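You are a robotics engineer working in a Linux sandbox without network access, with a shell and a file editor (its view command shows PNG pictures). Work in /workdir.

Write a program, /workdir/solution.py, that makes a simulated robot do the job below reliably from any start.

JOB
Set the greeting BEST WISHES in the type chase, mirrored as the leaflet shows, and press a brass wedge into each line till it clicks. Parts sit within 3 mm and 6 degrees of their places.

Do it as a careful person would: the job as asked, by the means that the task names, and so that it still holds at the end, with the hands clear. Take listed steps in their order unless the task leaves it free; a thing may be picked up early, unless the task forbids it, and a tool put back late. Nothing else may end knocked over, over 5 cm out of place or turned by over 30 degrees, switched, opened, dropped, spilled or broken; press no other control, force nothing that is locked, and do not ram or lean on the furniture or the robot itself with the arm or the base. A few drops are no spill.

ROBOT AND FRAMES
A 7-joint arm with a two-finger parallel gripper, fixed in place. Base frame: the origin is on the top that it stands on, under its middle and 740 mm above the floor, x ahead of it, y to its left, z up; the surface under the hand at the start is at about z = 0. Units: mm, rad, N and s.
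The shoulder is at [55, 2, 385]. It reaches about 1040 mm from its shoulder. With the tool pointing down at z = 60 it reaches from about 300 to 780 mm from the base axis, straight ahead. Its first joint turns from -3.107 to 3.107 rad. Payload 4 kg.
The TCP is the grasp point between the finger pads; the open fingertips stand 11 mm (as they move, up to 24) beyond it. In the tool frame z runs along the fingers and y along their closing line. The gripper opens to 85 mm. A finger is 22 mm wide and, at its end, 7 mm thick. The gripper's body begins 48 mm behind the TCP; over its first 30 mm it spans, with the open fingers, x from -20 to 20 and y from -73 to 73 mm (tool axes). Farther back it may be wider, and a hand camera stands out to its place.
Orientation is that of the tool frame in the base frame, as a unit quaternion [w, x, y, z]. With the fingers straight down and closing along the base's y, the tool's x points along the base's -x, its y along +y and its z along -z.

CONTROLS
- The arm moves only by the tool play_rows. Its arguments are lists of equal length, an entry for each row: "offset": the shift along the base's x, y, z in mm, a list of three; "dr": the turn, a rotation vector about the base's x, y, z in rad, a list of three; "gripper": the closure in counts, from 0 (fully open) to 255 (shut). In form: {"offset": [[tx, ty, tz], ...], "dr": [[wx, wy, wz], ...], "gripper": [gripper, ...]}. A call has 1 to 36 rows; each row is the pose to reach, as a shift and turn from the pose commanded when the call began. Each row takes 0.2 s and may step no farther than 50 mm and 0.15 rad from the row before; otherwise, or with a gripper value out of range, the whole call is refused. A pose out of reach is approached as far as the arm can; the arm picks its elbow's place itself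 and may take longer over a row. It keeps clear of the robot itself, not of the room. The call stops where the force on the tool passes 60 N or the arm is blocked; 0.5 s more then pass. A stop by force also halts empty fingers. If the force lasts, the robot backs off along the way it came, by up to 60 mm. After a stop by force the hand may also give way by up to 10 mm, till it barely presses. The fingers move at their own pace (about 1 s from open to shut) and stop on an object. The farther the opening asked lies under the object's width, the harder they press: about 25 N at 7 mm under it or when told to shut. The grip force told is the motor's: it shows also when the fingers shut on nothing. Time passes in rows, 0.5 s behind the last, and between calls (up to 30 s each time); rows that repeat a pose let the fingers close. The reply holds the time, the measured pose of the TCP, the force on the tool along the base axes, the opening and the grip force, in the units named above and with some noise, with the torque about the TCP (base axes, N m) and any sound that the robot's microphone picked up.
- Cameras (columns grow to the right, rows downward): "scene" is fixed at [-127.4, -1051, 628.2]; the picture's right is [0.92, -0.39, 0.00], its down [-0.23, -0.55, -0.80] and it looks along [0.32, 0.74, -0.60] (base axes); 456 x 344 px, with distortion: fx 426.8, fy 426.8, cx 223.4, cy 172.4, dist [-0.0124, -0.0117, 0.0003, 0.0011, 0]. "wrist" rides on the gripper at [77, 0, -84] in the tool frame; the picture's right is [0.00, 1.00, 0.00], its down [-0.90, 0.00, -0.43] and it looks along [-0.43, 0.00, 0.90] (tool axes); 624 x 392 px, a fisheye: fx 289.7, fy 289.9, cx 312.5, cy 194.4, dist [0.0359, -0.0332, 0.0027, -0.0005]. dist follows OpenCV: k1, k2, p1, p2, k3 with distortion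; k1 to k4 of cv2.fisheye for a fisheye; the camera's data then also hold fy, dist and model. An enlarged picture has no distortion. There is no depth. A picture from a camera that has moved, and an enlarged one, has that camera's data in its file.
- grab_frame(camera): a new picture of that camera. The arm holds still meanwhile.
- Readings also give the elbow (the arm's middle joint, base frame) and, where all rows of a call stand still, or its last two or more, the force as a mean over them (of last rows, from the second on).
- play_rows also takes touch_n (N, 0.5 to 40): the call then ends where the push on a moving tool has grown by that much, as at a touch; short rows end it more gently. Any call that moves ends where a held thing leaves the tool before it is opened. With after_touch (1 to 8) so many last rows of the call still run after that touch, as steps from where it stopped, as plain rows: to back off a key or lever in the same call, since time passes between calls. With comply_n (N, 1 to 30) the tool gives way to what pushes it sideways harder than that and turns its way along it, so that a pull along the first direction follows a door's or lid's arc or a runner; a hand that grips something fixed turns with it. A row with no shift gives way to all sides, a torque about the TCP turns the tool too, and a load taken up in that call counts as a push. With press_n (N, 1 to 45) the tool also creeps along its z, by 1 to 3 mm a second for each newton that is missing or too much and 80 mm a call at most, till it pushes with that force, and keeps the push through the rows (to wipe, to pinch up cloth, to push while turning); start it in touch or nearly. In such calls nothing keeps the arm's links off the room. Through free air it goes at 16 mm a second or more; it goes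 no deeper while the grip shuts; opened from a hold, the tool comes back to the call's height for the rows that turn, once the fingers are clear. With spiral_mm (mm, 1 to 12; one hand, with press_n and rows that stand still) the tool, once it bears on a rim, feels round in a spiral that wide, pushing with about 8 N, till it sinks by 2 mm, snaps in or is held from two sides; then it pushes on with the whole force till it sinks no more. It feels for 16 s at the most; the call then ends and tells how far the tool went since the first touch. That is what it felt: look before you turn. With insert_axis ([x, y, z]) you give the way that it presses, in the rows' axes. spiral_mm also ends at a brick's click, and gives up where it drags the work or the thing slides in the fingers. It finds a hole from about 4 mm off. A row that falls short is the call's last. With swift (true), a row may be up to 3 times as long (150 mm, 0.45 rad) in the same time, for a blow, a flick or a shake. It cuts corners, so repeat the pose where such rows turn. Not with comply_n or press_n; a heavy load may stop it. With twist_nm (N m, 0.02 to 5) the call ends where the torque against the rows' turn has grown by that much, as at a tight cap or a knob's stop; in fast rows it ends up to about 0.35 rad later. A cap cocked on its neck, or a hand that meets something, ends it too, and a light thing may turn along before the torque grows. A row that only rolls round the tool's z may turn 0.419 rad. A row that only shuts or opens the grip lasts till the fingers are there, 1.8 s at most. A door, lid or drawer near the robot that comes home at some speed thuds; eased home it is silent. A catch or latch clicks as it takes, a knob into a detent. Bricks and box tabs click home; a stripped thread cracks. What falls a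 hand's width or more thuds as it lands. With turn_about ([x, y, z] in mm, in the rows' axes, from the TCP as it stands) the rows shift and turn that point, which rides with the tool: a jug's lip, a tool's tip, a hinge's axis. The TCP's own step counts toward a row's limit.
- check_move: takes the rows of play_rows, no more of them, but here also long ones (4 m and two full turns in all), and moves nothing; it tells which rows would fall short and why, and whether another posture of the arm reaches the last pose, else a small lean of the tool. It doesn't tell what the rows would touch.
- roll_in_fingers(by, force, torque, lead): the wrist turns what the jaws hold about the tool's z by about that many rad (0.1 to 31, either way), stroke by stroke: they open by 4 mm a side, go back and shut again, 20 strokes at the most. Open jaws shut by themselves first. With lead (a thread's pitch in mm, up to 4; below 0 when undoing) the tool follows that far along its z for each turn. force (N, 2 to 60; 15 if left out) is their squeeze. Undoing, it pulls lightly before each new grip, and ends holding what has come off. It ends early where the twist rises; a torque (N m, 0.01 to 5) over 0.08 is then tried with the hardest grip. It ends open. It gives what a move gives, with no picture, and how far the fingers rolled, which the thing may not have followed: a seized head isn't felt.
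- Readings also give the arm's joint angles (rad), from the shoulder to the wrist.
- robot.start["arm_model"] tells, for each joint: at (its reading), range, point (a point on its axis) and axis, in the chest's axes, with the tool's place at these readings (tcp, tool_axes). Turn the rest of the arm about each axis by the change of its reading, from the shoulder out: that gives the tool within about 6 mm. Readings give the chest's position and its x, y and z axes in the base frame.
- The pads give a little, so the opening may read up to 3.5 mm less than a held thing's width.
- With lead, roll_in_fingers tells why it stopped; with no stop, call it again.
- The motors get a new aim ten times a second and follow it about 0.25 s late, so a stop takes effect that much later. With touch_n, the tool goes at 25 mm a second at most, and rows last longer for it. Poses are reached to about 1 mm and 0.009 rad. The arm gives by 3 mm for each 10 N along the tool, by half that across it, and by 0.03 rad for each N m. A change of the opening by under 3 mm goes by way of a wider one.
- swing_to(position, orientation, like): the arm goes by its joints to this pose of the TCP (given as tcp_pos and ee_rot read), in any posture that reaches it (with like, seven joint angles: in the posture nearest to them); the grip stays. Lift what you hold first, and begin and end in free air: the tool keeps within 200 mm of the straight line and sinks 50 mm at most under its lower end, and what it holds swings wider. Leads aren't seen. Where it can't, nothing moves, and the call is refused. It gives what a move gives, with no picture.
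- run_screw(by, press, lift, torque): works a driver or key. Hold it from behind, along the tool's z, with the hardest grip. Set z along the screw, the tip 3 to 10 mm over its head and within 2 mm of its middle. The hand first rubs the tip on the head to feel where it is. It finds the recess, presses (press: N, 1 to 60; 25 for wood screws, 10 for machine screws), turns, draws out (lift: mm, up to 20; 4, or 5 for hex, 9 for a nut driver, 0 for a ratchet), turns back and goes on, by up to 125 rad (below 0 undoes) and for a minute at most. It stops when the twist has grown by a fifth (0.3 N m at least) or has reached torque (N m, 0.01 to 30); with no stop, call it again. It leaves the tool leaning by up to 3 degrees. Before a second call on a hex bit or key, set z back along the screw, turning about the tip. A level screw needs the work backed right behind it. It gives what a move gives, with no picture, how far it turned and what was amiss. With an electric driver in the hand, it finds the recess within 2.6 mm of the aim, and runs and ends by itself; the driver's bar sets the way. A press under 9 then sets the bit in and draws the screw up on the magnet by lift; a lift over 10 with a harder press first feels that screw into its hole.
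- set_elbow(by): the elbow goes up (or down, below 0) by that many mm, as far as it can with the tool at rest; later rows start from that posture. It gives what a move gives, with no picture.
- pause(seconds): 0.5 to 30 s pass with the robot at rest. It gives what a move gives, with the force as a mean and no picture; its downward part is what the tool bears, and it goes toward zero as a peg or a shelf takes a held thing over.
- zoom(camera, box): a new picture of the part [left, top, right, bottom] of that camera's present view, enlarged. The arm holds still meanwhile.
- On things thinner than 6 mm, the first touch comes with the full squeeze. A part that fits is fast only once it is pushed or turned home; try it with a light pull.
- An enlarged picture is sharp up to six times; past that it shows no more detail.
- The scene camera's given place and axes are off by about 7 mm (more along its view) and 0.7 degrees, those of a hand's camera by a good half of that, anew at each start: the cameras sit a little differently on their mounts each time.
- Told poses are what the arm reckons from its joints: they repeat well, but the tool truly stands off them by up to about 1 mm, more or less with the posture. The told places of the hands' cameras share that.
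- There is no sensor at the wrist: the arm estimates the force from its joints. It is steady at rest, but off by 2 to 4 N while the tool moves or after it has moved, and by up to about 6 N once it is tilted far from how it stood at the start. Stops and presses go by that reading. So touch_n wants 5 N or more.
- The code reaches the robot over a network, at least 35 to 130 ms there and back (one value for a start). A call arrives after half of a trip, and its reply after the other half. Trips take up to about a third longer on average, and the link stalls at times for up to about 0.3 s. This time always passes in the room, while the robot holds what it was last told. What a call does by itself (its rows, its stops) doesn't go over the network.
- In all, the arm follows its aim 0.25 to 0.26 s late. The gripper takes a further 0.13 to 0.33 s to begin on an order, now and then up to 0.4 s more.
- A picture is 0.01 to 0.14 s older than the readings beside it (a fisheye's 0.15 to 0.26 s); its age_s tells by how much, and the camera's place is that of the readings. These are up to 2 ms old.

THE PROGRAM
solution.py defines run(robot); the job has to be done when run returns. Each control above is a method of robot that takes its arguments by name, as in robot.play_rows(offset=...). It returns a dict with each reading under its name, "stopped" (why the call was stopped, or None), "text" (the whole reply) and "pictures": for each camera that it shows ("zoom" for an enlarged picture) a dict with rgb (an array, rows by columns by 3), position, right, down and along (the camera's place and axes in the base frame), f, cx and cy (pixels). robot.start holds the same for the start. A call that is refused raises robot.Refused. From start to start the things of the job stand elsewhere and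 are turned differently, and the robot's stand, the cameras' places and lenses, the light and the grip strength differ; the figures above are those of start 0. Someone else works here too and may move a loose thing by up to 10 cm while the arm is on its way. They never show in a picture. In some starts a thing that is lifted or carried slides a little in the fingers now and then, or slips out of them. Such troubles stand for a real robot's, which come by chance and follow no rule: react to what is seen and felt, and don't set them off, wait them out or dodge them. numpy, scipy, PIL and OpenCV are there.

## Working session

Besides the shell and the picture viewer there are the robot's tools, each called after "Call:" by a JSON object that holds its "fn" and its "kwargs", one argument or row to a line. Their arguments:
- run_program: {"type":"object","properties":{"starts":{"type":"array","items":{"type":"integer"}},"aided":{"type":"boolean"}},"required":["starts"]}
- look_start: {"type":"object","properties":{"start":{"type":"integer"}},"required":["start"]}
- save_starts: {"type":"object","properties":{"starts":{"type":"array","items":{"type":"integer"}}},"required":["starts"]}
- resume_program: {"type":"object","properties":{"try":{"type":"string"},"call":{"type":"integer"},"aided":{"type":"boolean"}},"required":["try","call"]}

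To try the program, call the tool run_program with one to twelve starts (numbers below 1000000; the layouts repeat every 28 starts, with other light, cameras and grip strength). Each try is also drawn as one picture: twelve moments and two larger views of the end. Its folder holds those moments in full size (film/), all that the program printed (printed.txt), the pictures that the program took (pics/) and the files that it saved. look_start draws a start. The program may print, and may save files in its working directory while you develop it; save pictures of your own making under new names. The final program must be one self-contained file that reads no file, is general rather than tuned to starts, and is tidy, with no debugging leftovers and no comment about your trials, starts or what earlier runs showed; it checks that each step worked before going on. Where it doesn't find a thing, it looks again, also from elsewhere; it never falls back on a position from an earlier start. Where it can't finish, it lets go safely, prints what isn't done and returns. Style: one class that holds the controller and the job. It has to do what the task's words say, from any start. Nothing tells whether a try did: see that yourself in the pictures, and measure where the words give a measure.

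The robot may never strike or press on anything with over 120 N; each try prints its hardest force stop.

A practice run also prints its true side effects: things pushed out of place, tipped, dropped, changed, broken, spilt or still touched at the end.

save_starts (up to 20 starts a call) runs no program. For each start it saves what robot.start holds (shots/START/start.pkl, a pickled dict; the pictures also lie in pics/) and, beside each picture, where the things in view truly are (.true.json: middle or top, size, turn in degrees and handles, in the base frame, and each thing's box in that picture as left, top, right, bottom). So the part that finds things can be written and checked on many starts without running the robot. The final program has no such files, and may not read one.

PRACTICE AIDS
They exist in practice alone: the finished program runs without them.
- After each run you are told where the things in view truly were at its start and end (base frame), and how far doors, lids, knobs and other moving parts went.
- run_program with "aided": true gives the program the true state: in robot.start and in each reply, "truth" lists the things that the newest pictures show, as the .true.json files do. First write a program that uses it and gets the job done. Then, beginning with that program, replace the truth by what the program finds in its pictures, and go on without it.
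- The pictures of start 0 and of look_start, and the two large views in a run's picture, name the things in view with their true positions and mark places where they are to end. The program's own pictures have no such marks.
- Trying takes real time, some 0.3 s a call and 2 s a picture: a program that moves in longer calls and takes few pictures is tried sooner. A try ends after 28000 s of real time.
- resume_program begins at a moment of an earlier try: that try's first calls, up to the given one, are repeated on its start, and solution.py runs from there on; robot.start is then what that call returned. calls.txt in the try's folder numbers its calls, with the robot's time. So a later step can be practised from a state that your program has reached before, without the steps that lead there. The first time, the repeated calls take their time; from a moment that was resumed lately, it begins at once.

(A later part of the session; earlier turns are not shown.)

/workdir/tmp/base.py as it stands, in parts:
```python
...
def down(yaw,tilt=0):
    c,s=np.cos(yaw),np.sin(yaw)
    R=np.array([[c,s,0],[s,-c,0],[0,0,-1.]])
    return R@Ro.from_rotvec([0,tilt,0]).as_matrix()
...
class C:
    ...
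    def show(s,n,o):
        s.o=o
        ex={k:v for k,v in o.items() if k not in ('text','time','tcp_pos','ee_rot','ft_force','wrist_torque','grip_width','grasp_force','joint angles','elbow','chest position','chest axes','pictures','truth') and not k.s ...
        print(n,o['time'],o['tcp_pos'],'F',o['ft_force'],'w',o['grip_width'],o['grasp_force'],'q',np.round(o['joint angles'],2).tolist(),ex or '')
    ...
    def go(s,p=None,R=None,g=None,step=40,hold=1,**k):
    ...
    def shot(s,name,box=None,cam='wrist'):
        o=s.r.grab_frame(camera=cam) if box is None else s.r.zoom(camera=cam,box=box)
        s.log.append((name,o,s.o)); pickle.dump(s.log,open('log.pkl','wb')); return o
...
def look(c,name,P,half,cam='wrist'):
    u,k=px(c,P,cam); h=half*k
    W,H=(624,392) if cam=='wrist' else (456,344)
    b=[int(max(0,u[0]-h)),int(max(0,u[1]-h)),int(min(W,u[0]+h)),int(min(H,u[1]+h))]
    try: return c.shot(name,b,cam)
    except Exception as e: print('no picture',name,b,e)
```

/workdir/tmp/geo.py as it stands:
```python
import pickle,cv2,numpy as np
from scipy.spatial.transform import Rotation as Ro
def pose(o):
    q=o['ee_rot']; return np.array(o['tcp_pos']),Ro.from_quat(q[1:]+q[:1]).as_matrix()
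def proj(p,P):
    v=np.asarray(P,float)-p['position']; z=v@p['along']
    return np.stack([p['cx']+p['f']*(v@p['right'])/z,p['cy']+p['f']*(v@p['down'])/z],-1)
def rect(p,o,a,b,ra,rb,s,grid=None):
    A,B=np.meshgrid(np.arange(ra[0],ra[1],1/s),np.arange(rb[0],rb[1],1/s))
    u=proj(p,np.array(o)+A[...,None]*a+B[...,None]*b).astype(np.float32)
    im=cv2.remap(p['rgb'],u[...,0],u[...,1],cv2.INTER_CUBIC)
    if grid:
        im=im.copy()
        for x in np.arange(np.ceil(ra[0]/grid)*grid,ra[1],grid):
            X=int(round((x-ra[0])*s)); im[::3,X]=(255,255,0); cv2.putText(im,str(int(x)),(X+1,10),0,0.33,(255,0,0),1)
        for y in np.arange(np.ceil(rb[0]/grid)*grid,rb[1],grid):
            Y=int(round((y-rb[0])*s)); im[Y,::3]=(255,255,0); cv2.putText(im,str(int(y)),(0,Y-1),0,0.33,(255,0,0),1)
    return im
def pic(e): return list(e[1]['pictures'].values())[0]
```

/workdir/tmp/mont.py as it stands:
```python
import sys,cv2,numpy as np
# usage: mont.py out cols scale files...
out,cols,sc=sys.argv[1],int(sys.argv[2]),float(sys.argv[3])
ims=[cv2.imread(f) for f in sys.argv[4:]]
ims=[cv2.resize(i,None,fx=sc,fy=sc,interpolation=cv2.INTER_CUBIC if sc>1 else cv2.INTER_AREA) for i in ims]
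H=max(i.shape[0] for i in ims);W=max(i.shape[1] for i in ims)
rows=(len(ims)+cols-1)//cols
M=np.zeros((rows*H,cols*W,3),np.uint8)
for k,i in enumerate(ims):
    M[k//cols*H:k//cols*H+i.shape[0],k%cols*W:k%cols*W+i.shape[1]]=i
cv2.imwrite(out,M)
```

View /workdir/tmp/a.png

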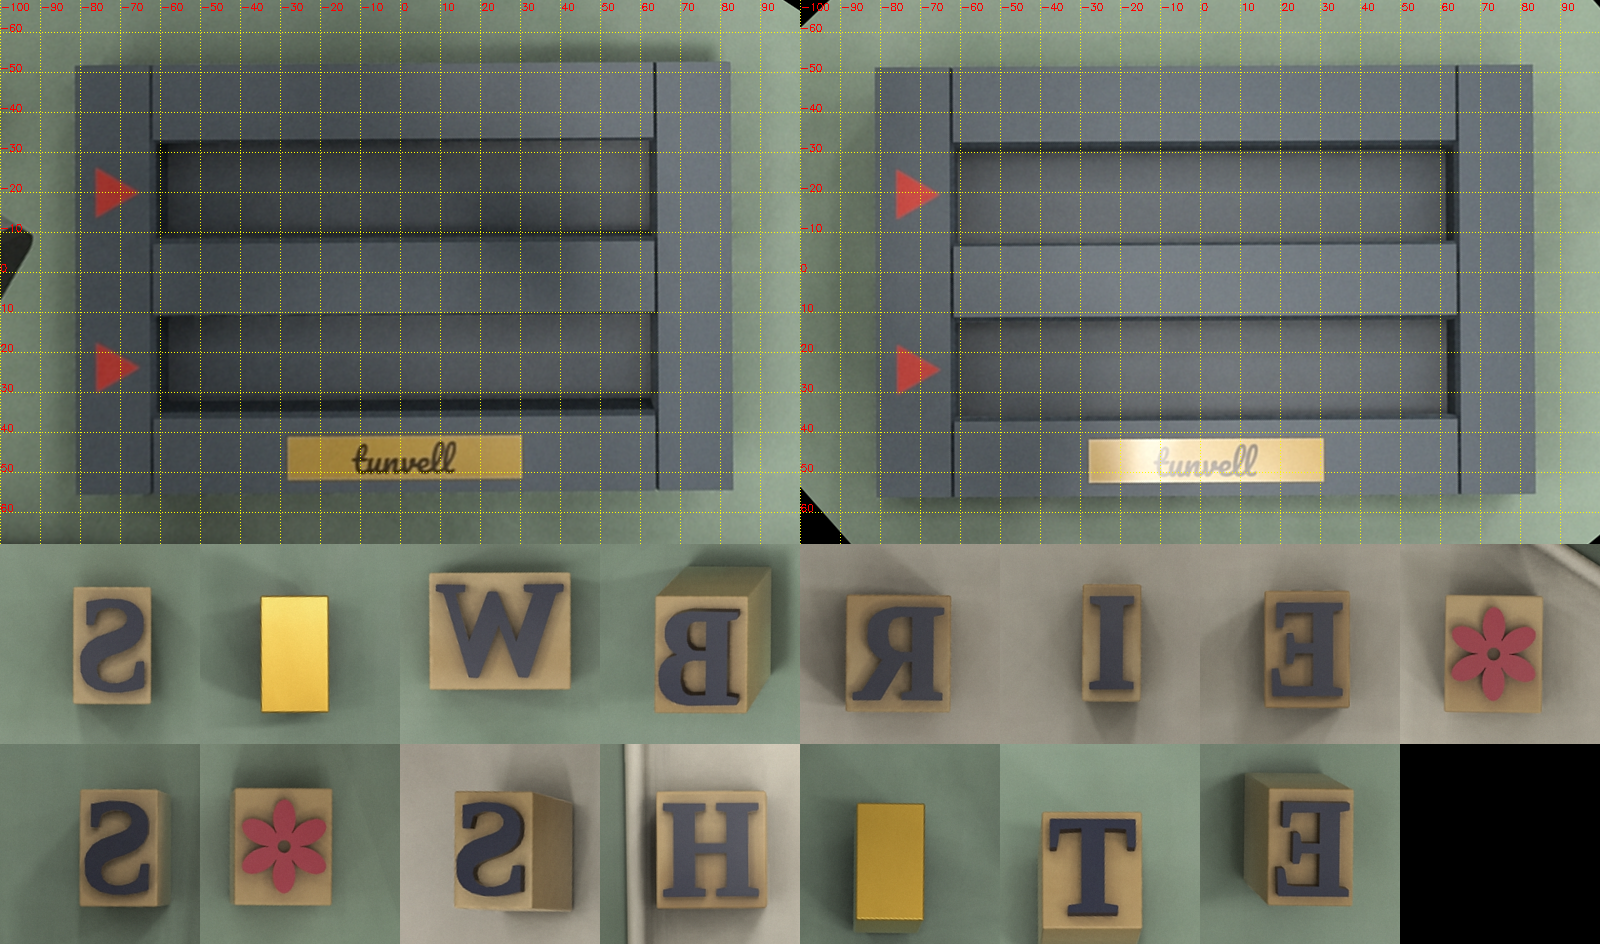

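```bash
cd /workdir/tmp; cat > ba.py <<'E'
from geo import *
from scipy.optimize import least_squares
from scipy.ndimage import map_coordinates
import sys
def cproj(p,P,cal):
    A=np.array([p['right'],p['down'],p['along']]).T
    U,_,V=np.linalg.svd(A); A=U@V
    v=((P-p['position'])@A-cal[:3])@Ro.from_rotvec(cal[3:6]).as_matrix()
    x=v[:,:2]/v[:,2:]; x=x*(1+cal[6]+cal[7]*(x**2).sum(1,keepdims=True))
    return x*p['f']+[p['cx'],p['cy']]
def rz(a): return Ro.from_rotvec([0,0,a]).as_matrix()
def find(img,u,n,rng):
    s=np.arange(-rng-1,rng+1.01,0.5); t=np.stack([-n[:,1],n[:,0]],1)
    prof=0
    for k in (-1.5,0,1.5):
        X=u[:,None]+n[:,None]*s[None,:,None]+t[:,None]*k
        prof=prof+np.stack([map_coordinates(img[...,c],[X[...,1],X[...,0]],order=1,mode='nearest') for c in range(3)],-1)/3
    g=np.linalg.norm(prof[:,2:]-prof[:,:-2],axis=-1); s=s[1:-1]
    i=np.clip(g.argmax(1),1,len(s)-2); r=np.arange(len(u)); a,b,c=g[r,i-1],g[r,i],g[r,i+1]
    ok=(b>=a)&(b>=c)&(b>2.5)&(u.min(1)>6)&(u.max(1)<617)
    d=s[i]+0.25*(a-c)/np.minimum(a-2*b+c,-1e-6)
    return d,ok,b
def loop(pts): return [(pts[i],pts[(i+1)%len(pts)]) for i in range(len(pts))]
def samples(segs,ns):
    P=[];T=[];I=[]
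    for k,((a,b),n) in enumerate(zip(segs,ns)):
        a=np.array(a,float);b=np.array(b,float); t=np.linspace(.12,.88,n)[:,None]; P.append(a+(b-a)*t); T.append(np.tile((b-a)/np.linalg.norm(b-a),(n,1))); I+= [k]*n
    return np.vstack(P),np.vstack(T),np.array(I)
if __name__=='__main__':
    L=pickle.load(open('/workdir/runs/007_start23/log.pkl','rb'))
    V=[pic(e) for e in L[6:14]]; IM=[cv2.GaussianBlur(p['rgb'].astype(np.float32),(0,0),0.8) for p in V]
    g0=dict(hx=84.5,hy=55,h=19,tx0=-79,tx1=-68,ty=22,th=6.5,px=30,py0=-40.5,py1=-51.5,z0=0)
    names=list(g0)
    def model(g):
        g=dict(zip(names,g)); h=g['h']
        S=loop([(-g['hx'],-g['hy'],h),(g['hx'],-g['hy'],h),(g['hx'],g['hy'],h),(-g['hx'],g['hy'],h)]); n=[30,20,30,20]
        S+=loop([(-g['hx'],-g['hy'],g['z0']),(g['hx'],-g['hy'],g['z0']),(g['hx'],g['hy'],g['z0']),(-g['hx'],g['hy'],g['z0'])]); n+=[30,20,30,20]
        for s in (1,-1): S+=loop([(g['tx0'],s*g['ty']-g['th'],h),(g['tx1'],s*g['ty'],h),(g['tx0'],s*g['ty']+g['th'],h)]); n+=[5]*3
        S+=loop([(-g['px'],g['py0'],h),(g['px'],g['py0'],h),(g['px'],g['py1'],h),(-g['px'],g['py1'],h)]); n+=[15,4,15,4]
        return samples(S,n)
    x=np.r_[np.zeros(6),-0.03,0,267,-269,np.radians(-177),list(g0.values())]
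    for rng in (12,8,5,3,2,2):
        P,T,I=model(x[11:]); R=rz(x[10]); W=P@R.T+[x[8],x[9],0]; obs=[]
        for p,im in zip(V,IM):
            u=cproj(p,W,x[:8]); t=cproj(p,W+T@R.T,x[:8])-u; t/=np.linalg.norm(t,axis=1,keepdims=True); n=np.stack([-t[:,1],t[:,0]],1)
            d,ok,b=find(im,u,n,rng)
            c=R.T@(p['position']-[x[8],x[9],0]); vis=[c[1]<-75,c[0]>105,c[1]>75,c[0]<-105]; hid=[c[1]>-55,c[0]<84,c[1]<55,c[0]>-84]
            for k in range(4):
                if not vis[k] or rng>5: ok&=I!=4+k
                if not hid[k] and (rng>5 or not vis[k]): ok&=I!=k
            obs.append((u+n*d[:,None],n,ok))
        def res(x):
            P,T,I=model(x[11:]); W=P@rz(x[10]).T+[x[8],x[9],0]
            return np.concatenate([((cproj(p,W,x[:8])-m)*n).sum(1)[ok] for p,(m,n,ok) in zip(V,obs)]+[(x[11:]-list(g0.values()))*(0.3 if rng<5 else 30)])
        r=least_squares(res,x,loss='cauchy',f_scale=max(0.3,rng/6),x_scale='jac'); x=r.x
        print(rng,np.median(abs(r.fun)).round(3),len(r.fun),x[:3].round(2),np.degrees(x[3:6]).round(2),x[6:8].round(4),x[8:10].round(2),np.degrees(x[10]).round(2))
    print(dict(zip(names,x[11:].round(2).tolist())))
    k=0
    for m,n,ok in obs: print(np.median(abs(r.fun[k:k+ok.sum()])).round(2),end=' '); k+=ok.sum()
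    np.save('cal23.npy',x)
E
python3 ba.py
```

```text
12 0.417 1173 [-1.3   0.22 -7.45] [ 0.19 -0.09 -0.05] [0.0012 0.0135] [ 266.54 -269.  ] -176.69
8 0.372 1173 [-1.3   0.06 -7.37] [ 0.16 -0.09 -0.05] [0.0018 0.0094] [ 266.52 -268.96] -176.7
5 0.355 1253 [-1.29  0.15 -7.06] [ 0.18 -0.09 -0.16] [0.0012 0.0072] [ 266.49 -268.95] -176.62
3 0.28 1236 [-1.2  -0.23 -5.99] [ 0.11 -0.11 -0.25] [0.0031 0.0028] [ 266.47 -268.97] -176.53
2 0.262 1246 [-1.16 -0.09 -6.11] [ 0.14 -0.12 -0.25] [0.0028 0.0063] [ 266.48 -268.98] -176.53
2 0.263 1246 [-1.15 -0.08 -6.11] [ 0.14 -0.12 -0.26] [0.0028 0.0063] [ 266.48 -268.98] -176.53
{'hx': 83.95, 'hy': 54.8, 'h': 18.68, 'tx0': -78.61, 'tx1': -67.59, 'ty': 22.32, 'th': 6.43, 'px': 29.98, 'py0': -40.32, 'py1': -51.38, 'z0': 2.02}
0.11 0.76 0.3 0.35 0.22 0.13 0.33 0.54 
```

```bash
cd /workdir/tmp; cat > h.py <<'E'
from ba import *
L=pickle.load(open('/workdir/runs/007_start23/log.pkl','rb')); x=np.load('cal23.npy')
import matplotlib
E
cat > h.py <<'E'
from ba import *
L=pickle.load(open('/workdir/runs/007_start23/log.pkl','rb')); x=np.load('cal23.npy')
R=rz(x[10]); o=np.array([x[8],x[9],0])
for i in range(6,14):
    p=pic(L[i]); c=R.T@(p['position']-o); g=p['rgb'].astype(np.float32).mean(2)
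    out=[]
    for ax,rng,others in ((1,np.arange(-60,60,0.1),np.arange(35,55,1.)),(0,np.arange(-90,90,0.1),np.r_[np.arange(17,28,1.)])):
        A,B=np.meshgrid(rng,others); P=np.zeros(A.shape+(3,)); P[...,ax]=A; P[...,1-ax]=B; P[...,2]=18.8
        u=cproj(p,P.reshape(-1,3)@R.T+o,x[:8]); v=map_coordinates(g,[u[:,1],u[:,0]],order=3).reshape(A.shape).mean(0)
        d=np.gradient(v)*10
        pk=[k for k in range(1,len(d)-1) if abs(d[k])>5 and abs(d[k])>=abs(d[max(0,k-3):k+4]).max()]
        out.append(' '.join(f'{rng[k]:.1f}({d[k]:.0f})' for k in pk))
    print(i,'cam',c.round(0)); print('   y',out[0]); print('   x',out[1])
E
python3 h.py
```

```text
6 cam [ 15.  43. 299.]
   y -54.7(-27) -35.5(-84) -34.1(-42) -33.3(-10) -32.2(27) -30.7(19) -9.5(-61) -8.9(102) 9.2(-72) 10.6(-10) 12.8(10) 33.0(-9) 33.8(-9) 35.8(98) 55.0(11)
   x -84.0(-58) -78.7(38) -74.7(-5) -65.0(-80) -63.6(-53) -61.7(89) 62.4(-54) 63.5(10) 64.9(85) 83.9(47)
7 cam [ 36.  57. 240.]
   y -55.2(6) -54.5(-23) -35.4(-69) -33.7(-53) -30.8(50) -29.7(19) -9.3(-59) -8.8(88) 9.2(-60) 10.5(-32) 11.4(-9) 12.1(40) 13.2(10) 33.2(-6) 35.0(-60) 35.8(134) 55.0(-60) 57.4(5) 58.0(6) 58.9(10) 59.6(12)
   x -89.0(-8) -84.8(-48) -79.6(26) -65.8(-27) -64.1(-41) -61.0(32) 61.2(-12) 62.2(-75) 64.2(138) 83.2(50)
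8 cam [ 84.  -5. 201.]
   y -35.5(-76) -34.2(-30) -33.0(27) -31.9(21) -30.8(9) -12.4(-5) -11.7(-8) -10.9(-6) -9.8(-42) -9.0(108) 9.0(-74) 11.1(9) 12.1(5) 29.3(-5) 30.3(-8) 31.1(-9) 32.9(-25) 33.5(6) 34.4(20) 35.6(88) 54.7(33) 55.4(-7)
   x -85.0(8) -84.0(-47) -83.0(9) -79.0(20) -65.1(-23) -63.9(5) -62.8(-35) -57.3(36) 64.1(-56) 64.8(103) 83.5(-7) 84.9(10) 86.4(7) 88.4(5) 89.6(6)
9 cam [  3.  72. 174.]
   y -54.9(-18) -35.7(-20) -34.7(7) -33.7(-39) -28.9(36) -27.4(7) -10.0(-6) -9.1(36) -8.2(-5) 9.0(-16) 9.7(6) 10.5(-40) 12.5(-6) 13.3(33) 35.5(78) 54.6(-47) 55.7(-7) 56.4(15) 57.5(7)
   x -88.6(-5) -87.3(-5) -83.6(-39) -78.4(28) -64.7(-30) -63.8(8) -63.0(-41) -61.8(-7) -61.0(-5) -60.2(25) 59.6(-7) 60.8(-62) 61.6(7) 62.3(6) 63.5(35) 65.1(83) 83.9(69) 87.6(6) 89.0(5)
10 cam [-24. -21. 319.]
   y -59.6(-5) -58.8(-6) -57.9(-7) -54.7(20) -35.6(-116) -34.5(12) -33.1(18) -13.6(-5) -12.7(-7) -11.8(-8) -10.2(-45) -9.0(146) 9.0(-107) 9.7(27) 10.7(11) 30.2(-6) 31.4(-8) 32.0(-8) 33.0(-73) 34.3(28) 35.5(127) 54.7(50) 55.7(7)
   x -83.8(-17) -78.5(38) -64.8(-88) -63.6(-31) -62.8(68) 60.3(-8) 61.4(-96) 62.6(5) 63.5(45) 64.9(125) 83.8(79)
11 cam [-95.   6. 219.]
   y -56.7(-6) -54.9(-24) -54.2(6) -35.7(-36) -34.4(-26) -32.8(5) -31.6(7) -30.9(7) -11.6(-7) -9.8(-14) -9.1(70) -8.3(-11) 8.9(-38) 9.9(-24) 10.6(9) 12.2(6) 30.2(-6) 31.4(-7) 33.3(-29) 34.0(13) 35.5(93) 53.9(-8) 54.6(52) 55.7(5)
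   x -87.2(-27) -85.0(58) -84.1(69) -78.7(29) -65.1(-79) -64.4(21) -59.2(6) 54.8(-6) 55.6(-6) 56.2(8) 57.1(-55) 58.0(9) 62.6(40) 63.7(-6) 64.7(54) 65.7(-8) 82.8(-11) 83.7(70) 84.7(-13)
12 cam [-65. -57. 201.]
   y -58.5(-7) -57.7(-7) -55.7(-6) -54.9(25) -35.4(-27) -34.6(-18) -13.2(-7) -12.0(-24) -11.3(6) -10.3(12) -8.8(76) 9.3(-24) 28.0(-6) 29.3(-6) 30.6(-47) 34.0(30) 35.8(78) 54.1(-9) 54.9(56)
   x -86.3(-6) -85.3(-12) -84.0(22) -78.6(33) -65.0(-54) -64.0(-13) 58.2(-51) 59.0(8) 62.9(35) 64.1(-5) 65.0(61) 84.0(65) 84.9(-10)
13 cam [  -8. -113.  186.]
   y -58.5(-6) -57.9(11) -55.1(63) -36.0(-19) -17.5(-7) -16.9(-6) -15.6(-42) -11.3(27) -9.4(72) -8.6(-11) 8.6(-21) 25.1(-8) 26.8(-44) 27.8(6) 32.9(27) 34.0(-5) 35.2(52) 36.1(-9) 53.2(-8) 54.3(44) 55.4(-7)
   x -83.3(-44) -78.2(26) -77.4(-5) -64.5(-24) -63.0(-42) -62.0(-6) -61.4(-7) -60.7(23) 56.2(-5) 60.6(-31) 61.4(7) 63.4(26) 65.0(75) 65.8(-12) 83.2(-9) 84.0(47) 84.8(-8)
```

```bash
cd /workdir; cat tmp/base.py > solution.py; cat >> solution.py <<'E'
def wrap(a): return (a+np.pi)%(2*np.pi)-np.pi
def run(robot):
    c=C(robot); T=robot.start['truth']
    things={}
    for t in T: things[(t['name'],tuple(t['centre']))]=t
    things=list(things.values())
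    cc=np.array([266.5,-269,0]); cy=np.radians(-176.6); ex=np.array([np.cos(cy),np.sin(cy),0]); ey=np.array([-np.sin(cy),np.cos(cy),0])
    def turn(p,ya):
        # pass by the outward yaw when the short way would cross the base side
        a0=wrap(np.arctan2(c.R[1,0],c.R[0,0])-np.arctan2(c.p[1],c.p[0]-60)); a1=wrap(ya-np.arctan2(p[1],p[0]-60))
        if abs(a0-a1)>2.2:
            m=(c.p+p)/2; c.go(m,down(np.arctan2(m[1],m[0]-60)+(a0+a1)/2))
        c.go(p,down(ya),hold=2)
    c.go([250,-366,200]); x=64.3
    for name,w in (('flower',20),('letter b',19),('letter e',18),('letter s',16),('letter t',20),('flower',20),('brass',14)):
        t=min((t for t in things if t['name'].startswith(name)),key=lambda t:np.linalg.norm(np.array(t['centre'])-[200,-400,0])); things.remove(t)
        q=np.array(t['centre'],float); z0=t['foot_top_z'][0]; by=np.radians(t['yaw']); out=np.arctan2(q[1],q[0]-60)
        sg=1 if abs(wrap(by-out))<np.pi/2 else -1
        ya=by+(0 if sg>0 else np.pi); bx=np.array([np.cos(by),np.sin(by),0])
        off=min(0,w/2-12); q[2]=z0+11+24
        top=q.copy(); top[2]=z0+22
        turn(q+[0,0,70]+sg*bx*-55,ya)
        if name in('letter b','letter t','brass'):
            robot.set_elbow(by=300)
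            c.go(c.p+[0,0,60]); 
            p=c.p.copy(); p[:2]=top[:2]-c.R[:2,0]*77; c.go(p,hold=2); look(c,'top '+name,top,22)
        c.go(q+bx*off+[0,0,50],g=130,hold=2); look(c,'pre '+name,top,40)
        c.go(q+bx*off,step=20); c.go(g=205,hold=0); c.go(c.p+[0,0,45],hold=2); c.shot('hand '+name,[262,190,362,290])
        tgt=cc+ex*(x-w/2+off)+ey*22.4+[0,0,10+11+24]; x-=w+0.1
        back=2 if name!='brass' else 0.8
        turn(tgt-ex*back+[0,0,35],cy+(0 if sg>0 else np.pi)); o=robot.set_elbow(by=300); c.show('elbow',o)
        c.shot('hand2 '+name,[262,190,362,290]); c.shot('chase '+name,[132,40,492,392])
        c.go(tgt-ex*back+[0,0,12],step=20)
        o=c.go(tgt-ex*back+[0,0,-3],step=2,touch_n=10 if name!='brass' else 30)
        if name!='brass':
            c.go(c.p+[0,0,0.5]); c.go(c.p+ex*(back+0.3),step=1,hold=3)
        c.go(g=165,hold=0); c.go(c.p+[0,0,40],hold=2); c.shot('set '+name,[162,60,462,360])
        print('TRUE',[(t['name'],t['centre'],t['yaw'],t['tilt']) for t in c.log[-1][1]['truth'] if t['name'].startswith((name,'type'))])
    c.go(g=255,hold=0)
    p=cc+ex*(-64.3+7-6)+ey*22.4
    c.go(p+[0,0,70],step=20)
    for f in (8,20,35):
        o=c.go(p+[0,0,42],step=1.5,touch_n=f); print(o['text'])
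    c.go(p+[0,0,120],hold=2); c.shot('end',[162,60,462,360]); look(c,'end',cc,100,'scene')
    print('TRUE',[(t['name'],t['centre'],t['yaw'],t['tilt'],t['foot_top_z']) for t in c.log[-1][1]['truth']])
E
```

```text
(no output)
```

Call:
{"fn": "run_program", "kwargs": {
  "starts": [23],
  "aided": true
}}

```text
start 23: the program ran to its end; ended at 196 s after 151 calls; force stops 0; side effects: none; picture: runs/008_start23/film.png
truly, at the start (base frame, mm): type chase middle [267.0, -269.0, 10.0], turned -177.0 degrees; flower block middle [400.0, -302.0, 12.0], turned -19.0 degrees; letter b block middle [128.0, -309.0, 12.0], turned -128.0 degrees; letter e block middle [351.0, 57.0, 12.0], turned -128.0 degrees; letter s block middle [39.0, -516.0, 12.0], turned 144.0 degrees; letter t block middle [502.0, 12.0, 12.0], turned -80.0 degrees; flower block middle [377.0, -552.0, 16.0], turned -59.0 degrees; letter w block middle [100.0, -411.0, 12.0], turned 73.0 degrees; letter i block middle [280.0, -542.0, 16.0], turned 153.0 degrees; letter s block middle [426.0, -559.0, 12.0], turned -176.0 degrees; letter h block middle [389.0, -139.0, 16.0], turned 179.0 degrees; letter e block middle [328.0, -584.0, 16.0], turned -158.0 degrees; letter s block middle [272.0, -106.0, 16.0], turned -17.0 degrees; brass wedge middle [442.0, -66.0, 11.0], turned -76.0 degrees; brass wedge middle [65.0, -622.0, 11.0], turned -95.0 degrees; letter r block middle [246.0, -500.0, 16.0], turned -83.0 degrees
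truly, at the end (base frame, mm): type chase middle [267.0, -269.0, 10.0], turned -177.0 degrees; flower block middle [415.0, -241.0, 12.0], turned -18.0 degrees; letter b block middle [233.0, -294.0, 22.0], turned -177.0 degrees; letter e block middle [351.0, 57.0, 12.0], turned -128.0 degrees; letter s block middle [268.0, -292.0, 22.0], turned -177.0 degrees; letter t block middle [287.0, -291.0, 22.0], turned -177.0 degrees; flower block middle [307.0, -289.0, 22.0], turned -176.0 degrees; letter w block middle [100.0, -411.0, 12.0], turned 73.0 degrees; letter i block middle [280.0, -542.0, 16.0], turned 153.0 degrees; letter s block middle [426.0, -559.0, 12.0], turned -176.0 degrees; letter h block middle [389.0, -139.0, 16.0], turned 179.0 degrees; letter e block middle [252.0, -292.0, 22.0], turned -177.0 degrees; letter s block middle [272.0, -106.0, 16.0], turned -17.0 degrees; brass wedge middle [442.0, -66.0, 11.0], turned -76.0 degrees; brass wedge middle [325.0, -288.0, 21.0], turned -176.0 degrees; greeting leaflet middle [542.0, -310.0, 133.0], turned -90.0 degrees
 the tool changed by as much as was asked; the commanded pose now lies on the row's line, as far along as the tool got"}
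time: 191.8
tcp_pos: [331.3, -287.5, 55.0]
ee_rot: [0.0, -0.031, 1.0, -0.001]
ft_force: [-0.8, 0.3, 0.3]
wrist_torque: [0.08, 0.09, -0.14]
grip_width: 0.0
grasp_force: 32.0
joint angles: [-0.682, 0.838, 0.188, 2.046, -0.487, 0.3, -1.801]
elbow: [300.0, -202.0, 665.9]
joints allow a turn about the tool's z of: [1.92, -6.283]
chest position: [-0.1, -0.0, 384.7]
chest axes: [[1.0, 0.0, 0.0], [0.0, 1.0, 0.0], [0.0, 0.0, 1.0]]
stopped in row 7: the force on the tool changed by as much as was asked; the commanded pose now lies on the row's line, as far along as the tool got
go [331.0, -287.6, 42.0] 194.4 [331.3, -287.6, 54.9] F [-5.0, 5.5, 30.5] w 0.0 31.9 q [-0.68, 0.84, 0.19, 2.04, -0.49, 0.3, -1.8] 
time: 194.4
tcp_pos: [331.3, -287.6, 54.9]
ee_rot: [-0.001, -0.03, 1.0, 0.0]
ft_force: [-5.0, 5.5, 30.5]
wrist_torque: [0.25, 0.24, -0.06]
grip_width: 0.0
grasp_force: 31.9
joint angles: [-0.682, 0.84, 0.19, 2.044, -0.489, 0.304, -1.799]
elbow: [300.1, -202.1, 665.1]
joints allow a turn about the tool's z of: [1.92, -6.283]
chest position: [-0.2, 0.1, 384.7]
chest axes: [[1.0, 0.0, 0.0003], [0.0, 1.0, -0.0003], [-0.0003, 0.0003, 1.0]]
go [331.0, -287.6, 120.0] 195.7 [330.3, -287.8, 119.6] F [-0.1, -0.4, -0.6] w 0.0 32.9 q [-0.6, 0.68, 0.31, 2.04, -0.44, 0.48, -1.84] {'mean force': [-0.43, -0.34, 0.11]}
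TRUE [('type chase', [267.0, -269.0, 10.0], -177.0, 0, [0.0, 19.0]), ('flower block', [415.0, -241.0, 12.0], -18.0, 0, [0.0, 23.0]), ('letter b block', [233.0, -294.0, 22.0], -177.0, 0, [10.0, 33.0]), ('letter e block', [351.0, 57.0, 12.0], -128.0, 0, [0.0, 23.0]), ('letter s block', [268.0, -292.0, 22.0], -177.0, 0, [10.0, 33.0]), ('letter t block', [287.0, -291.0, 22.0], -177.0, 0, [10.0, 33.0]), ('flower block', [307.0, -289.0, 22.0], -176.0, 0, [10.0, 33.0]), ('letter w block', [100.0, -411.0, 12.0], 73.0, 0, [0.0, 23.0]), ('letter i block', [280.0, -542.0, 16.0], 153.0, 0, [4.0, 27.0]), ('letter s block', [426.0, -559.0, 12.0], -176.0, 0, [0.0, 23.0]), ('letter h block', [389.0, -139.0, 16.0], 179.0, 0, [4.0, 27.0]), ('letter e block', [252.0, -292.0, 22.0], -177.0, 0, [10.0, 33.0]), ('letter s block', [272.0, -106.0, 16.0], -17.0, 0, [4.0, 27.0]), ('brass wedge', [442.0, -66.0, 11.0], -76.0, 0, [0.0, 21.0]), ('brass wedge', [325.0, -288.0, 21.0], -176.0, 0, [10.0, 31.0]), ('greeting leaflet', [542.0, -310.0, 133.0], -90.0, 0, [0.0, 265.0])]
```

```bash
cd /workdir; R=runs/008_start23; grep -v '^TRUE' $R/printed.txt | grep -E '^(go|elbow)' | sed -E "s/q \[[^]]*\]//; s/the force on the tool changed by as much as was asked[^\"]*/TOUCH/g; s/'stopped in row.*//" | cut -c1-190 | sed -n '1,16p;22,30p;84,110p'; grep -i -E 'click|sound|heard' $R/printed.txt | cut -c1-300; python3 - <<'E'
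import pickle,cv2
L=pickle.load(open('/workdir/runs/008_start23/log.pkl','rb'))
for i,(n,o,st) in enumerate(L):
    p=list(o['pictures'].values())[0]; cv2.imwrite(f'/workdir/tmp/e{i:02d}.png',p['rgb'][...,::-1]); print(i,n,end='; ')
E
```

```text
go [250, -366, 200] 1.6 [250.2, -365.8, 200.0] F [-0.9, -0.4, -0.2] w 85.1 0.0  
go [299.0, -325.0, 152.5] 4.5 [299.9, -325.3, 152.2] F [0.0, -1.1, 0.6] w 85.1 0.0  
go [348.0, -284.1, 105.0] 7.7 [347.9, -283.9, 105.5] F [-0.1, 0.6, -0.7] w 85.1 0.2  {'mean force': [-0.7, 0.09, -0.45]}
go [398.1, -301.3, 85.0] 9.0 [398.3, -301.5, 84.8] F [0.0, 0.5, -0.6] w 42.1 0.1  {'mean force': [-0.19, 0.01, -0.43]}
go [398.1, -301.3, 35.0] 10.4 [398.4, -301.1, 34.3] F [-0.6, 0.3, 0.0] w 42.1 0.1  
go [398.1, -301.3, 35.0] 11.8 [398.2, -301.2, 34.8] F [-0.9, 0.0, 0.1] w 16.1 0.1  {'mean force': [-0.82, 0.06, -0.05]}
go [398.1, -301.3, 80.0] 13.1 [397.5, -301.3, 80.2] F [-0.5, 0.5, -0.7] w 16.1 0.0  {'mean force': [-0.66, 0.61, -0.16]}
go [307.9, -297.8, 80.0] 16.1 [307.5, -297.5, 80.1] F [-0.3, 0.0, -0.8] w 16.1 0.0  
go [217.6, -294.3, 80.0] 19.3 [217.4, -294.3, 80.1] F [0.1, 0.1, -0.2] w 16.1 0.1  {'mean force': [-0.42, 0.03, -0.68]}
elbow 20.1 [217.5, -294.2, 80.0] F [0.2, -0.2, -0.1] w 16.1 0.2  {'out of reach, approached as far as the arm can': 'row 1'}
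go [217.6, -294.3, 57.0] 21.4 [217.8, -293.9, 57.0] F [-0.5, 0.8, 0.4] w 16.1 0.0  
go [217.6, -294.3, 42.0] 23.8 [217.8, -294.3, 43.2] F [-0.6, 0.2, 3.0] w 16.1 0.0  
go [217.6, -294.3, 42.5] 24.7 [217.8, -294.3, 43.2] F [-0.6, 0.2, 3.1] w 16.1 0.1  
go [215.3, -294.5, 42.5] 26.6 [216.1, -294.6, 43.2] F [2.2, 0.4, 2.8] w 16.1 0.0  {'mean force': [2.33, 0.45, 2.71]}
go [215.3, -294.5, 42.5] 27.8 [215.6, -294.9, 42.6] F [0.1, 0.5, 1.6] w 29.9 0.1  {'mean force': [0.46, 0.86, 2.07]}
go [215.3, -294.5, 82.5] 28.9 [215.4, -294.4, 82.3] F [-0.6, 0.9, -1.1] w 29.9 0.1  {'mean force': [-0.57, 0.78, -0.44]}
go [129.5, -307.0, 35.0] 39.8 [129.7, -307.2, 34.8] F [-0.6, 0.1, 0.0] w 23.9 25.5  {'mean force': [-0.65, 0.09, -0.06]}
go [129.5, -307.0, 80.0] 41.2 [129.2, -307.1, 80.3] F [0.3, 1.1, -0.8] w 23.9 24.7  {'mean force': [0.21, 0.79, -0.53]}
go [237.7, -293.2, 80.0] 43.6 [237.5, -292.8, 80.1] F [-0.9, 0.2, -0.4] w 23.9 25.3  {'mean force': [-0.66, 0.4, 0.2]}
elbow 44.4 [237.3, -292.9, 80.1] F [-1.2, -0.5, -0.7] w 23.9 25.3  {'out of reach, approached as far as the arm can': 'row 1'}
go [237.7, -293.2, 57.0] 45.7 [237.3, -292.6, 56.8] F [-1.3, 0.9, -0.1] w 23.9 24.7  
go [237.7, -293.2, 42.0] 48.1 [237.5, -293.5, 44.6] F [-1.2, 1.6, 8.3] w 23.9 25.5  
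go [237.7, -293.2, 42.5] 49.0 [237.5, -293.6, 44.6] F [-1.0, 1.4, 6.2] w 23.9 25.5  
go [235.4, -293.3, 42.5] 50.8 [236.6, -293.5, 44.8] F [0.8, 1.3, 5.2] w 23.9 24.9  {'mean force': [0.93, 1.23, 5.19]}
go [235.4, -293.3, 42.5] 52.4 [236.5, -293.6, 44.8] F [-1.0, 0.6, -1.1] w 29.9 0.0  {'mean force': [-1.02, 0.69, -0.92]}
go [311.0, -288.8, 57.0] 151.4 [310.7, -288.2, 56.9] F [-0.1, -0.4, 0.2] w 23.9 24.8  
go [311.0, -288.8, 42.0] 153.8 [310.7, -289.0, 44.8] F [-0.9, 0.2, 7.6] w 23.9 25.0  
go [311.0, -288.8, 42.5] 154.7 [310.8, -289.1, 44.8] F [-0.6, 0.0, 5.5] w 23.9 24.7  
go [308.7, -288.9, 42.5] 156.5 [310.2, -289.0, 45.1] F [2.0, -0.1, 5.0] w 23.9 24.8  {'mean force': [1.89, -0.21, 4.89]}
go [308.7, -288.9, 42.5] 158.4 [310.1, -288.9, 45.1] F [0.0, -0.3, -0.4] w 29.9 0.2  {'mean force': [0.17, -0.45, -0.09]}
go [308.7, -288.9, 82.5] 159.5 [308.7, -288.6, 82.6] F [-0.9, 0.4, 0.3] w 29.9 0.2  {'mean force': [-1.1, 0.82, 0.78]}
go [69.8, -567.2, 105.0] 162.8 [69.1, -566.8, 105.1] F [-0.6, -0.2, -0.3] w 29.9 0.1  {'mean force': [-1.06, -0.51, 0.15]}
go [69.8, -567.2, 165.0] 165.3 [70.1, -566.6, 165.7] F [0.7, 0.1, 0.1] w 29.9 0.0  
go [71.7, -545.3, 165.0] 166.5 [71.4, -544.9, 165.3] F [-0.5, 0.5, 1.1] w 29.9 0.0  {'mean force': [-0.55, 0.6, 0.72]}
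go [65.4, -617.0, 85.0] 168.1 [65.8, -616.6, 84.7] F [-1.2, 0.2, 0.0] w 42.1 0.2  {'mean force': [-0.87, -0.21, 0.04]}
go [65.4, -617.0, 35.0] 169.6 [65.0, -616.5, 35.2] F [-1.0, 0.2, 0.3] w 42.1 0.1  
go [65.4, -617.0, 35.0] 171.6 [65.1, -616.6, 35.5] F [-1.2, 0.5, 0.9] w 23.9 28.4  {'mean force': [-1.12, 0.38, 0.69]}
go [65.4, -617.0, 80.0] 173.0 [64.8, -616.6, 80.3] F [-0.5, -0.4, -0.7] w 23.9 28.1  {'mean force': [-0.51, -0.32, -0.22]}
go [329.8, -287.7, 80.0] 176.2 [329.6, -287.1, 80.1] F [-0.2, 0.0, -0.9] w 23.9 28.5  {'mean force': [-0.26, 0.28, -0.78]}
elbow 177.5 [329.7, -287.8, 80.3] F [-0.4, -0.1, -0.6] w 23.9 28.3  {'out of reach, approached as far as the arm can': 'row 1'}
go [329.8, -287.7, 57.0] 178.8 [329.8, -287.5, 57.3] F [0.0, 0.0, -0.1] w 23.9 28.5  
go [329.8, -287.7, 42.0] 181.2 [330.0, -287.5, 45.5] F [-1.0, 1.7, 8.1] w 23.9 29.1  {'heard': 'snap'}
go [329.8, -287.7, 42.0] 182.8 [330.0, -287.5, 45.5] F [0.2, -0.1, 0.2] w 29.9 0.1  {'mean force': [0.24, 0.16, 0.37]}
go [329.8, -287.7, 82.0] 183.9 [330.0, -287.6, 82.2] F [-0.8, -0.4, 0.4] w 29.9 0.0  {'mean force': [-0.96, 0.0, 0.89]}
go [329.8, -287.7, 82.0] 185.4 [329.9, -287.7, 82.1] F [-0.5, -0.3, 0.5] w 0.0 32.8  {'mean force': [-0.68, -0.32, 0.45]}
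go [331.0, -287.6, 70.0] 186.4 [330.9, -287.2, 70.1] F [-0.5, -0.5, 1.3] w 0.0 32.7  
go [331.0, -287.6, 42.0] 189.8 [331.4, -287.5, 55.0] F [-0.7, 0.4, 0.2] w 0.0 32.5  {'stopped': "stopped in row 15: TOUCH", 
elbow: [299.1, -201.9, 665.9]
go [331.0, -287.6, 42.0] 191.8 [331.3, -287.5, 55.0] F [-0.8, 0.3, 0.3] w 0.0 32.0  {'stopped': "stopped in row 7: TOUCH", 
elbow: [300.0, -202.0, 665.9]
go [331.0, -287.6, 42.0] 194.4 [331.3, -287.6, 54.9] F [-5.0, 5.5, 30.5] w 0.0 31.9  
elbow: [300.1, -202.1, 665.1]
go [329.8, -287.7, 42.0] 181.2 [330.0, -287.5, 45.5] F [-1.0, 1.7, 8.1] w 23.9 29.1 q [-0.7, 0.86, 0.16, 2.05, -0.47, 0.27, -1.81] {'heard': 'snap'}
0 pre flower; 1 hand flower; 2 hand2 flower; 3 chase flower; 4 set flower; 5 top letter b; 6 pre letter b; 7 hand letter b; 8 hand2 letter b; 9 chase letter b; 10 set letter b; 11 pre letter e; 12 hand letter e; 13 hand2 letter e; 14 chase letter e; 15 set letter e; 16 pre letter s; 17 hand letter s; 18 hand2 letter s; 19 chase letter s; 20 set letter s; 21 top letter t; 22 pre letter t; 23 hand letter t; 24 hand2 letter t; 25 chase letter t; 26 set letter t; 27 pre flower; 28 hand flower; 29 hand2 flower; 30 chase flower; 31 set flower; 32 top brass; 33 pre brass; 34 hand brass; 35 hand2 brass; 36 chase brass; 37 set brass; 38 end; 39 end; 
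```

```bash
cd /workdir/tmp; python3 mont.py a.png 5 0.55 e00.png e06.png e07.png e09.png e10.png e16.png e18.png e19.png e24.png e30.png e33.png e35.png e36.png e37.png e38.png
```

```text
(no output)
```

View /workdir/tmp/a.png

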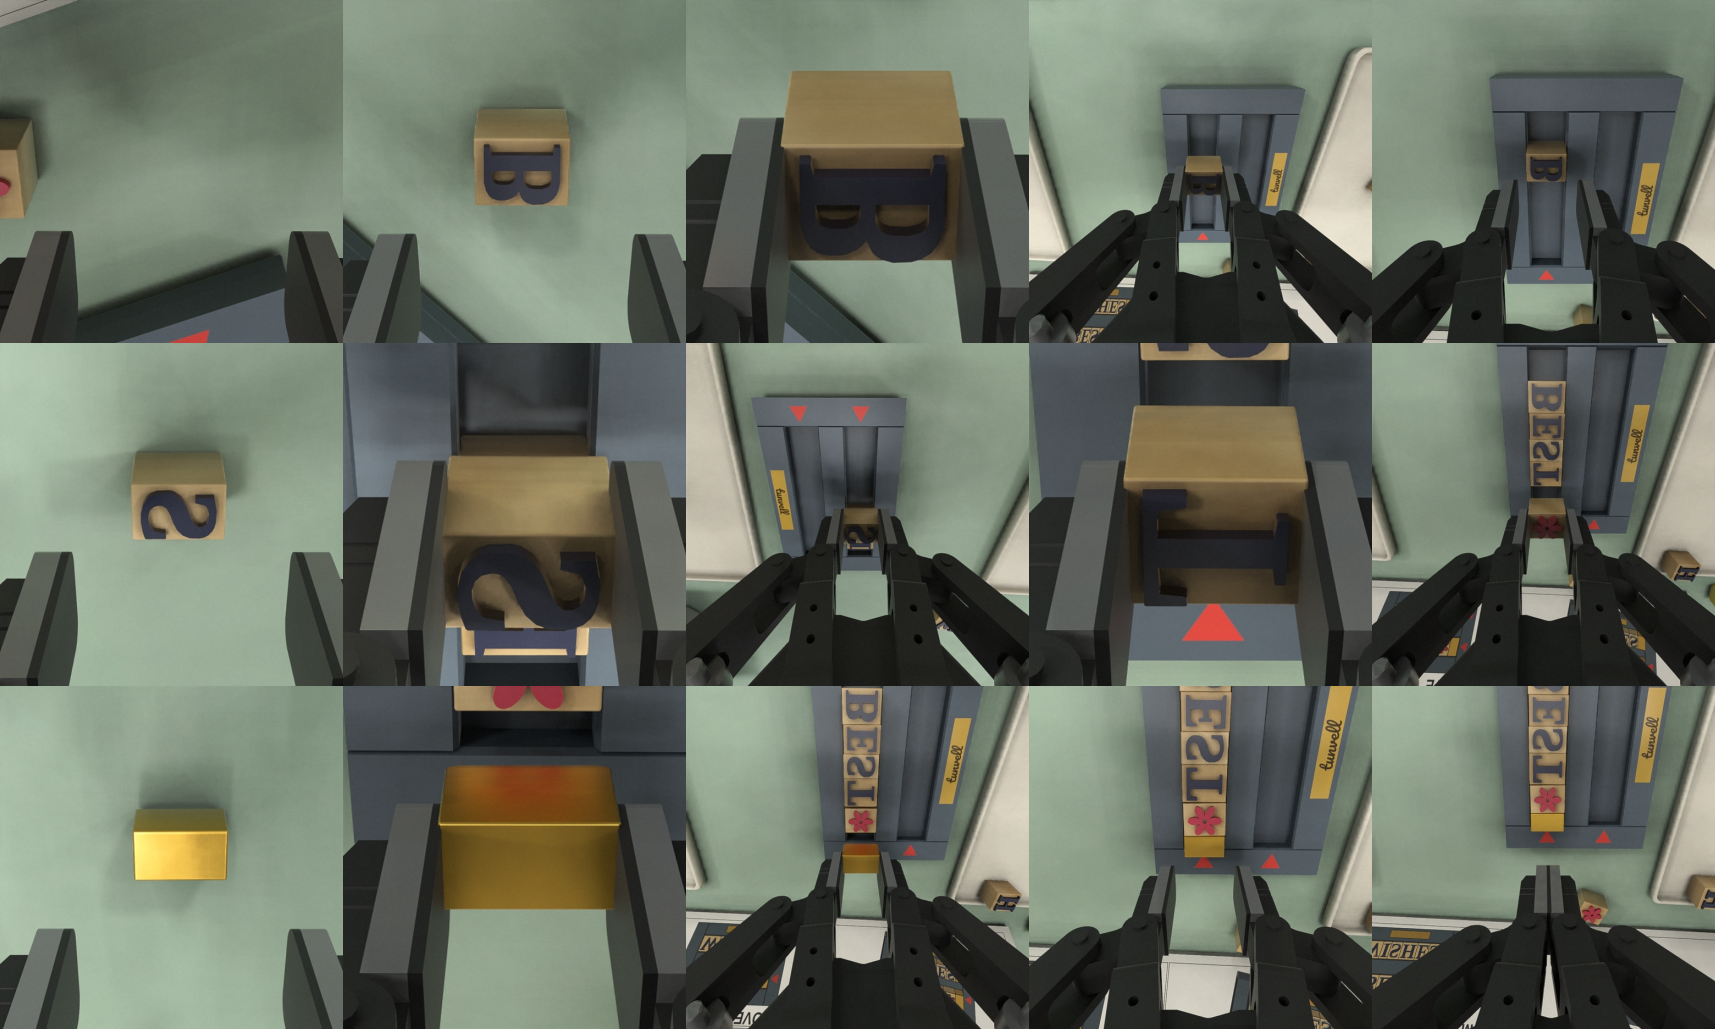

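```bash
cd /workdir/tmp; cat > gl.py <<'E'
from ba import *
import re
L=pickle.load(open('/workdir/runs/007_start23/log.pkl','rb')); x=np.load('cal23.npy'); cal=x[:8]
L2=pickle.load(open('/workdir/runs/008_start23/log.pkl','rb'))
W={'s':16,'w':29,'b':19,'r':21.5,'i':12,'e':18,'f':20,'h':22,'t':20,'g':14}
items=[]
for e in L[15:]:
    m=re.match(r'(.*)(\[.*\])(.*)',e[0]); k='f' if m[1][0]=='f' else 'g' if m[1][0]=='b' else m[1][7]
    items.append((k,pic(e),np.array(eval(m[2])),float(m[3])))
items+=[('b',pic(L2[5]),np.array([128,-309,12.]),-128),('t',pic(L2[21]),np.array([502,12,12.]),-80),('g',pic(L2[32]),np.array([65,-622,11.]),-95)]
ims=[];out={}
for k,p,c,ya in items:
    z=(4 if c[2]>13 else 0)+21
    rgb=cv2.GaussianBlur(p['rgb'].astype(np.float32),(0,0),1.0)
    y=np.array([c[0],c[1],np.radians(ya),W[k],24.])
    def mod(y):
        P,T,I=samples(loop([(-y[3]/2,-y[4]/2,z),(y[3]/2,-y[4]/2,z),(y[3]/2,y[4]/2,z),(-y[3]/2,y[4]/2,z)]),[20]*4); R=rz(y[2]); return P@R.T+[y[0],y[1],0],T@R.T
    img=np.dstack([np.log((rgb[...,0]+8)/(rgb[...,2]+8)).clip(0.15,9)*150]*3)
    for rng in (14,7,4,3):
        P,T=mod(y); u=cproj(p,P,cal); t=cproj(p,P+T,cal)-u; t/=np.linalg.norm(t,axis=1,keepdims=True); n=np.stack([-t[:,1],t[:,0]],1)
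        d,ok,b=find(img if rng>10 else rgb,u,n,rng); m=u+n*d[:,None]
        r=least_squares(lambda y:np.r_[((cproj(p,mod(y)[0],cal)-m)*n).sum(1)[ok],(y[3:]-[W[k],24])*(30 if rng>5 else .1)],y,loss='cauchy',f_scale=rng/4); y=r.x
    cam=rz(y[2]).T@(p['position']-[y[0],y[1],z])
    print(k,y[3:].round(2),'w scaled',(y[3]*24/y[4]).round(2),'view',(cam[:2]/cam[2]).round(2),np.median(abs(r.fun)).round(2))
    A,B=np.meshgrid((np.arange(320)-159.5)/10,-(np.arange(260)-129.5)/10); s=y[4]/24
    Q=np.stack([A*s,B*s,A*0+z+1],-1).reshape(-1,3)@rz(y[2]).T+[y[0],y[1],0]
    u=cproj(p,Q,cal).reshape(260,320,2).astype(np.float32); im=cv2.remap(p['rgb'],u[...,0],u[...,1],cv2.INTER_CUBIC)
    ims.append(im); out.setdefault(k,[]).append((np.hypot(*cam[:2])/cam[2],im))
pickle.dump(out,open('glyphs.pkl','wb'))
cv2.imwrite('a.png',cv2.resize(np.vstack([np.hstack(ims[i:i+6]) for i in (0,6,12)]),None,fx=.6,fy=.6,interpolation=cv2.INTER_AREA)[...,::-1])
# leaflet
M=pickle.load(open('/workdir/runs/005_start1/log.pkl','rb'))
p=dict(pic(pickle.load(open('/workdir/runs/005_start1/log.pkl','rb'))[0]))
import json
p=json.load(open('/workdir/runs/004_start1/pics/001_zoom.json')); p={k:np.array(v) for k,v in p.items()}; p['rgb']=cv2.imread('/workdir/runs/004_start1/pics/001_zoom.png')[...,::-1].copy()
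a=np.radians(-136); eu=np.array([np.cos(a),np.sin(a),0]); ev=np.array([-np.sin(a),np.cos(a),0]); up=ev*193+[0,0,265]; up/=np.linalg.norm(up)
im=rect(p,np.array([708,-66,0])-ev*96.5,eu,-up,(-240,240),(-350,30),2.2,20)
cv2.imwrite('b.png',im[...,::-1])
E
python3 gl.py; python3 mont.py c.png 2 0.8 a.png b.png; fc-list 2>/dev/null | head -3
```

```text
s [15.85 23.85] w scaled 15.95 view [-0. -0.] 0.07
g [13.43 23.24] w scaled 13.87 view [0. 0.] 0.11
w [28.76 23.8 ] w scaled 29.01 view [ 0. -0.] 0.09
b [18.81 23.8 ] w scaled 18.96 view [0.3  0.36] 0.13
r [21.31 23.77] w scaled 21.52 view [-0.    0.01] 0.26
i [11.8  23.94] w scaled 11.83 view [-0. -0.] 0.13
e [17.34 23.73] w scaled 17.53 view [-0. -0.] 0.21
f [19.78 23.83] w scaled 19.92 view [0. 0.] 0.22
s [15.86 23.87] w scaled 15.95 view [ 0.18 -0.01] 0.13
f [19.71 23.83] w scaled 19.85 view [-0.09 -0.03] 0.08
s [15.87 24.13] w scaled 15.79 view [ 0.46 -0.08] 0.29
h [22.23 23.78] w scaled 22.44 view [0.06 0.  ] 0.23
g [13.41 23.39] w scaled 13.76 view [-0.05 -0.23] 0.07
t [20.17 23.79] w scaled 20.35 view [-0.08 -0.43] 0.1
e [17.24 23.8 ] w scaled 17.38 view [-0.29  0.22] 0.13
b [18.83 23.76] w scaled 19.01 view [ 0.01 -0.  ] 0.12
t [20.26 23.79] w scaled 20.44 view [ 0. -0.] 0.09
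g [14.   23.12] w scaled 14.53 view [0. 0.] 0.09
```

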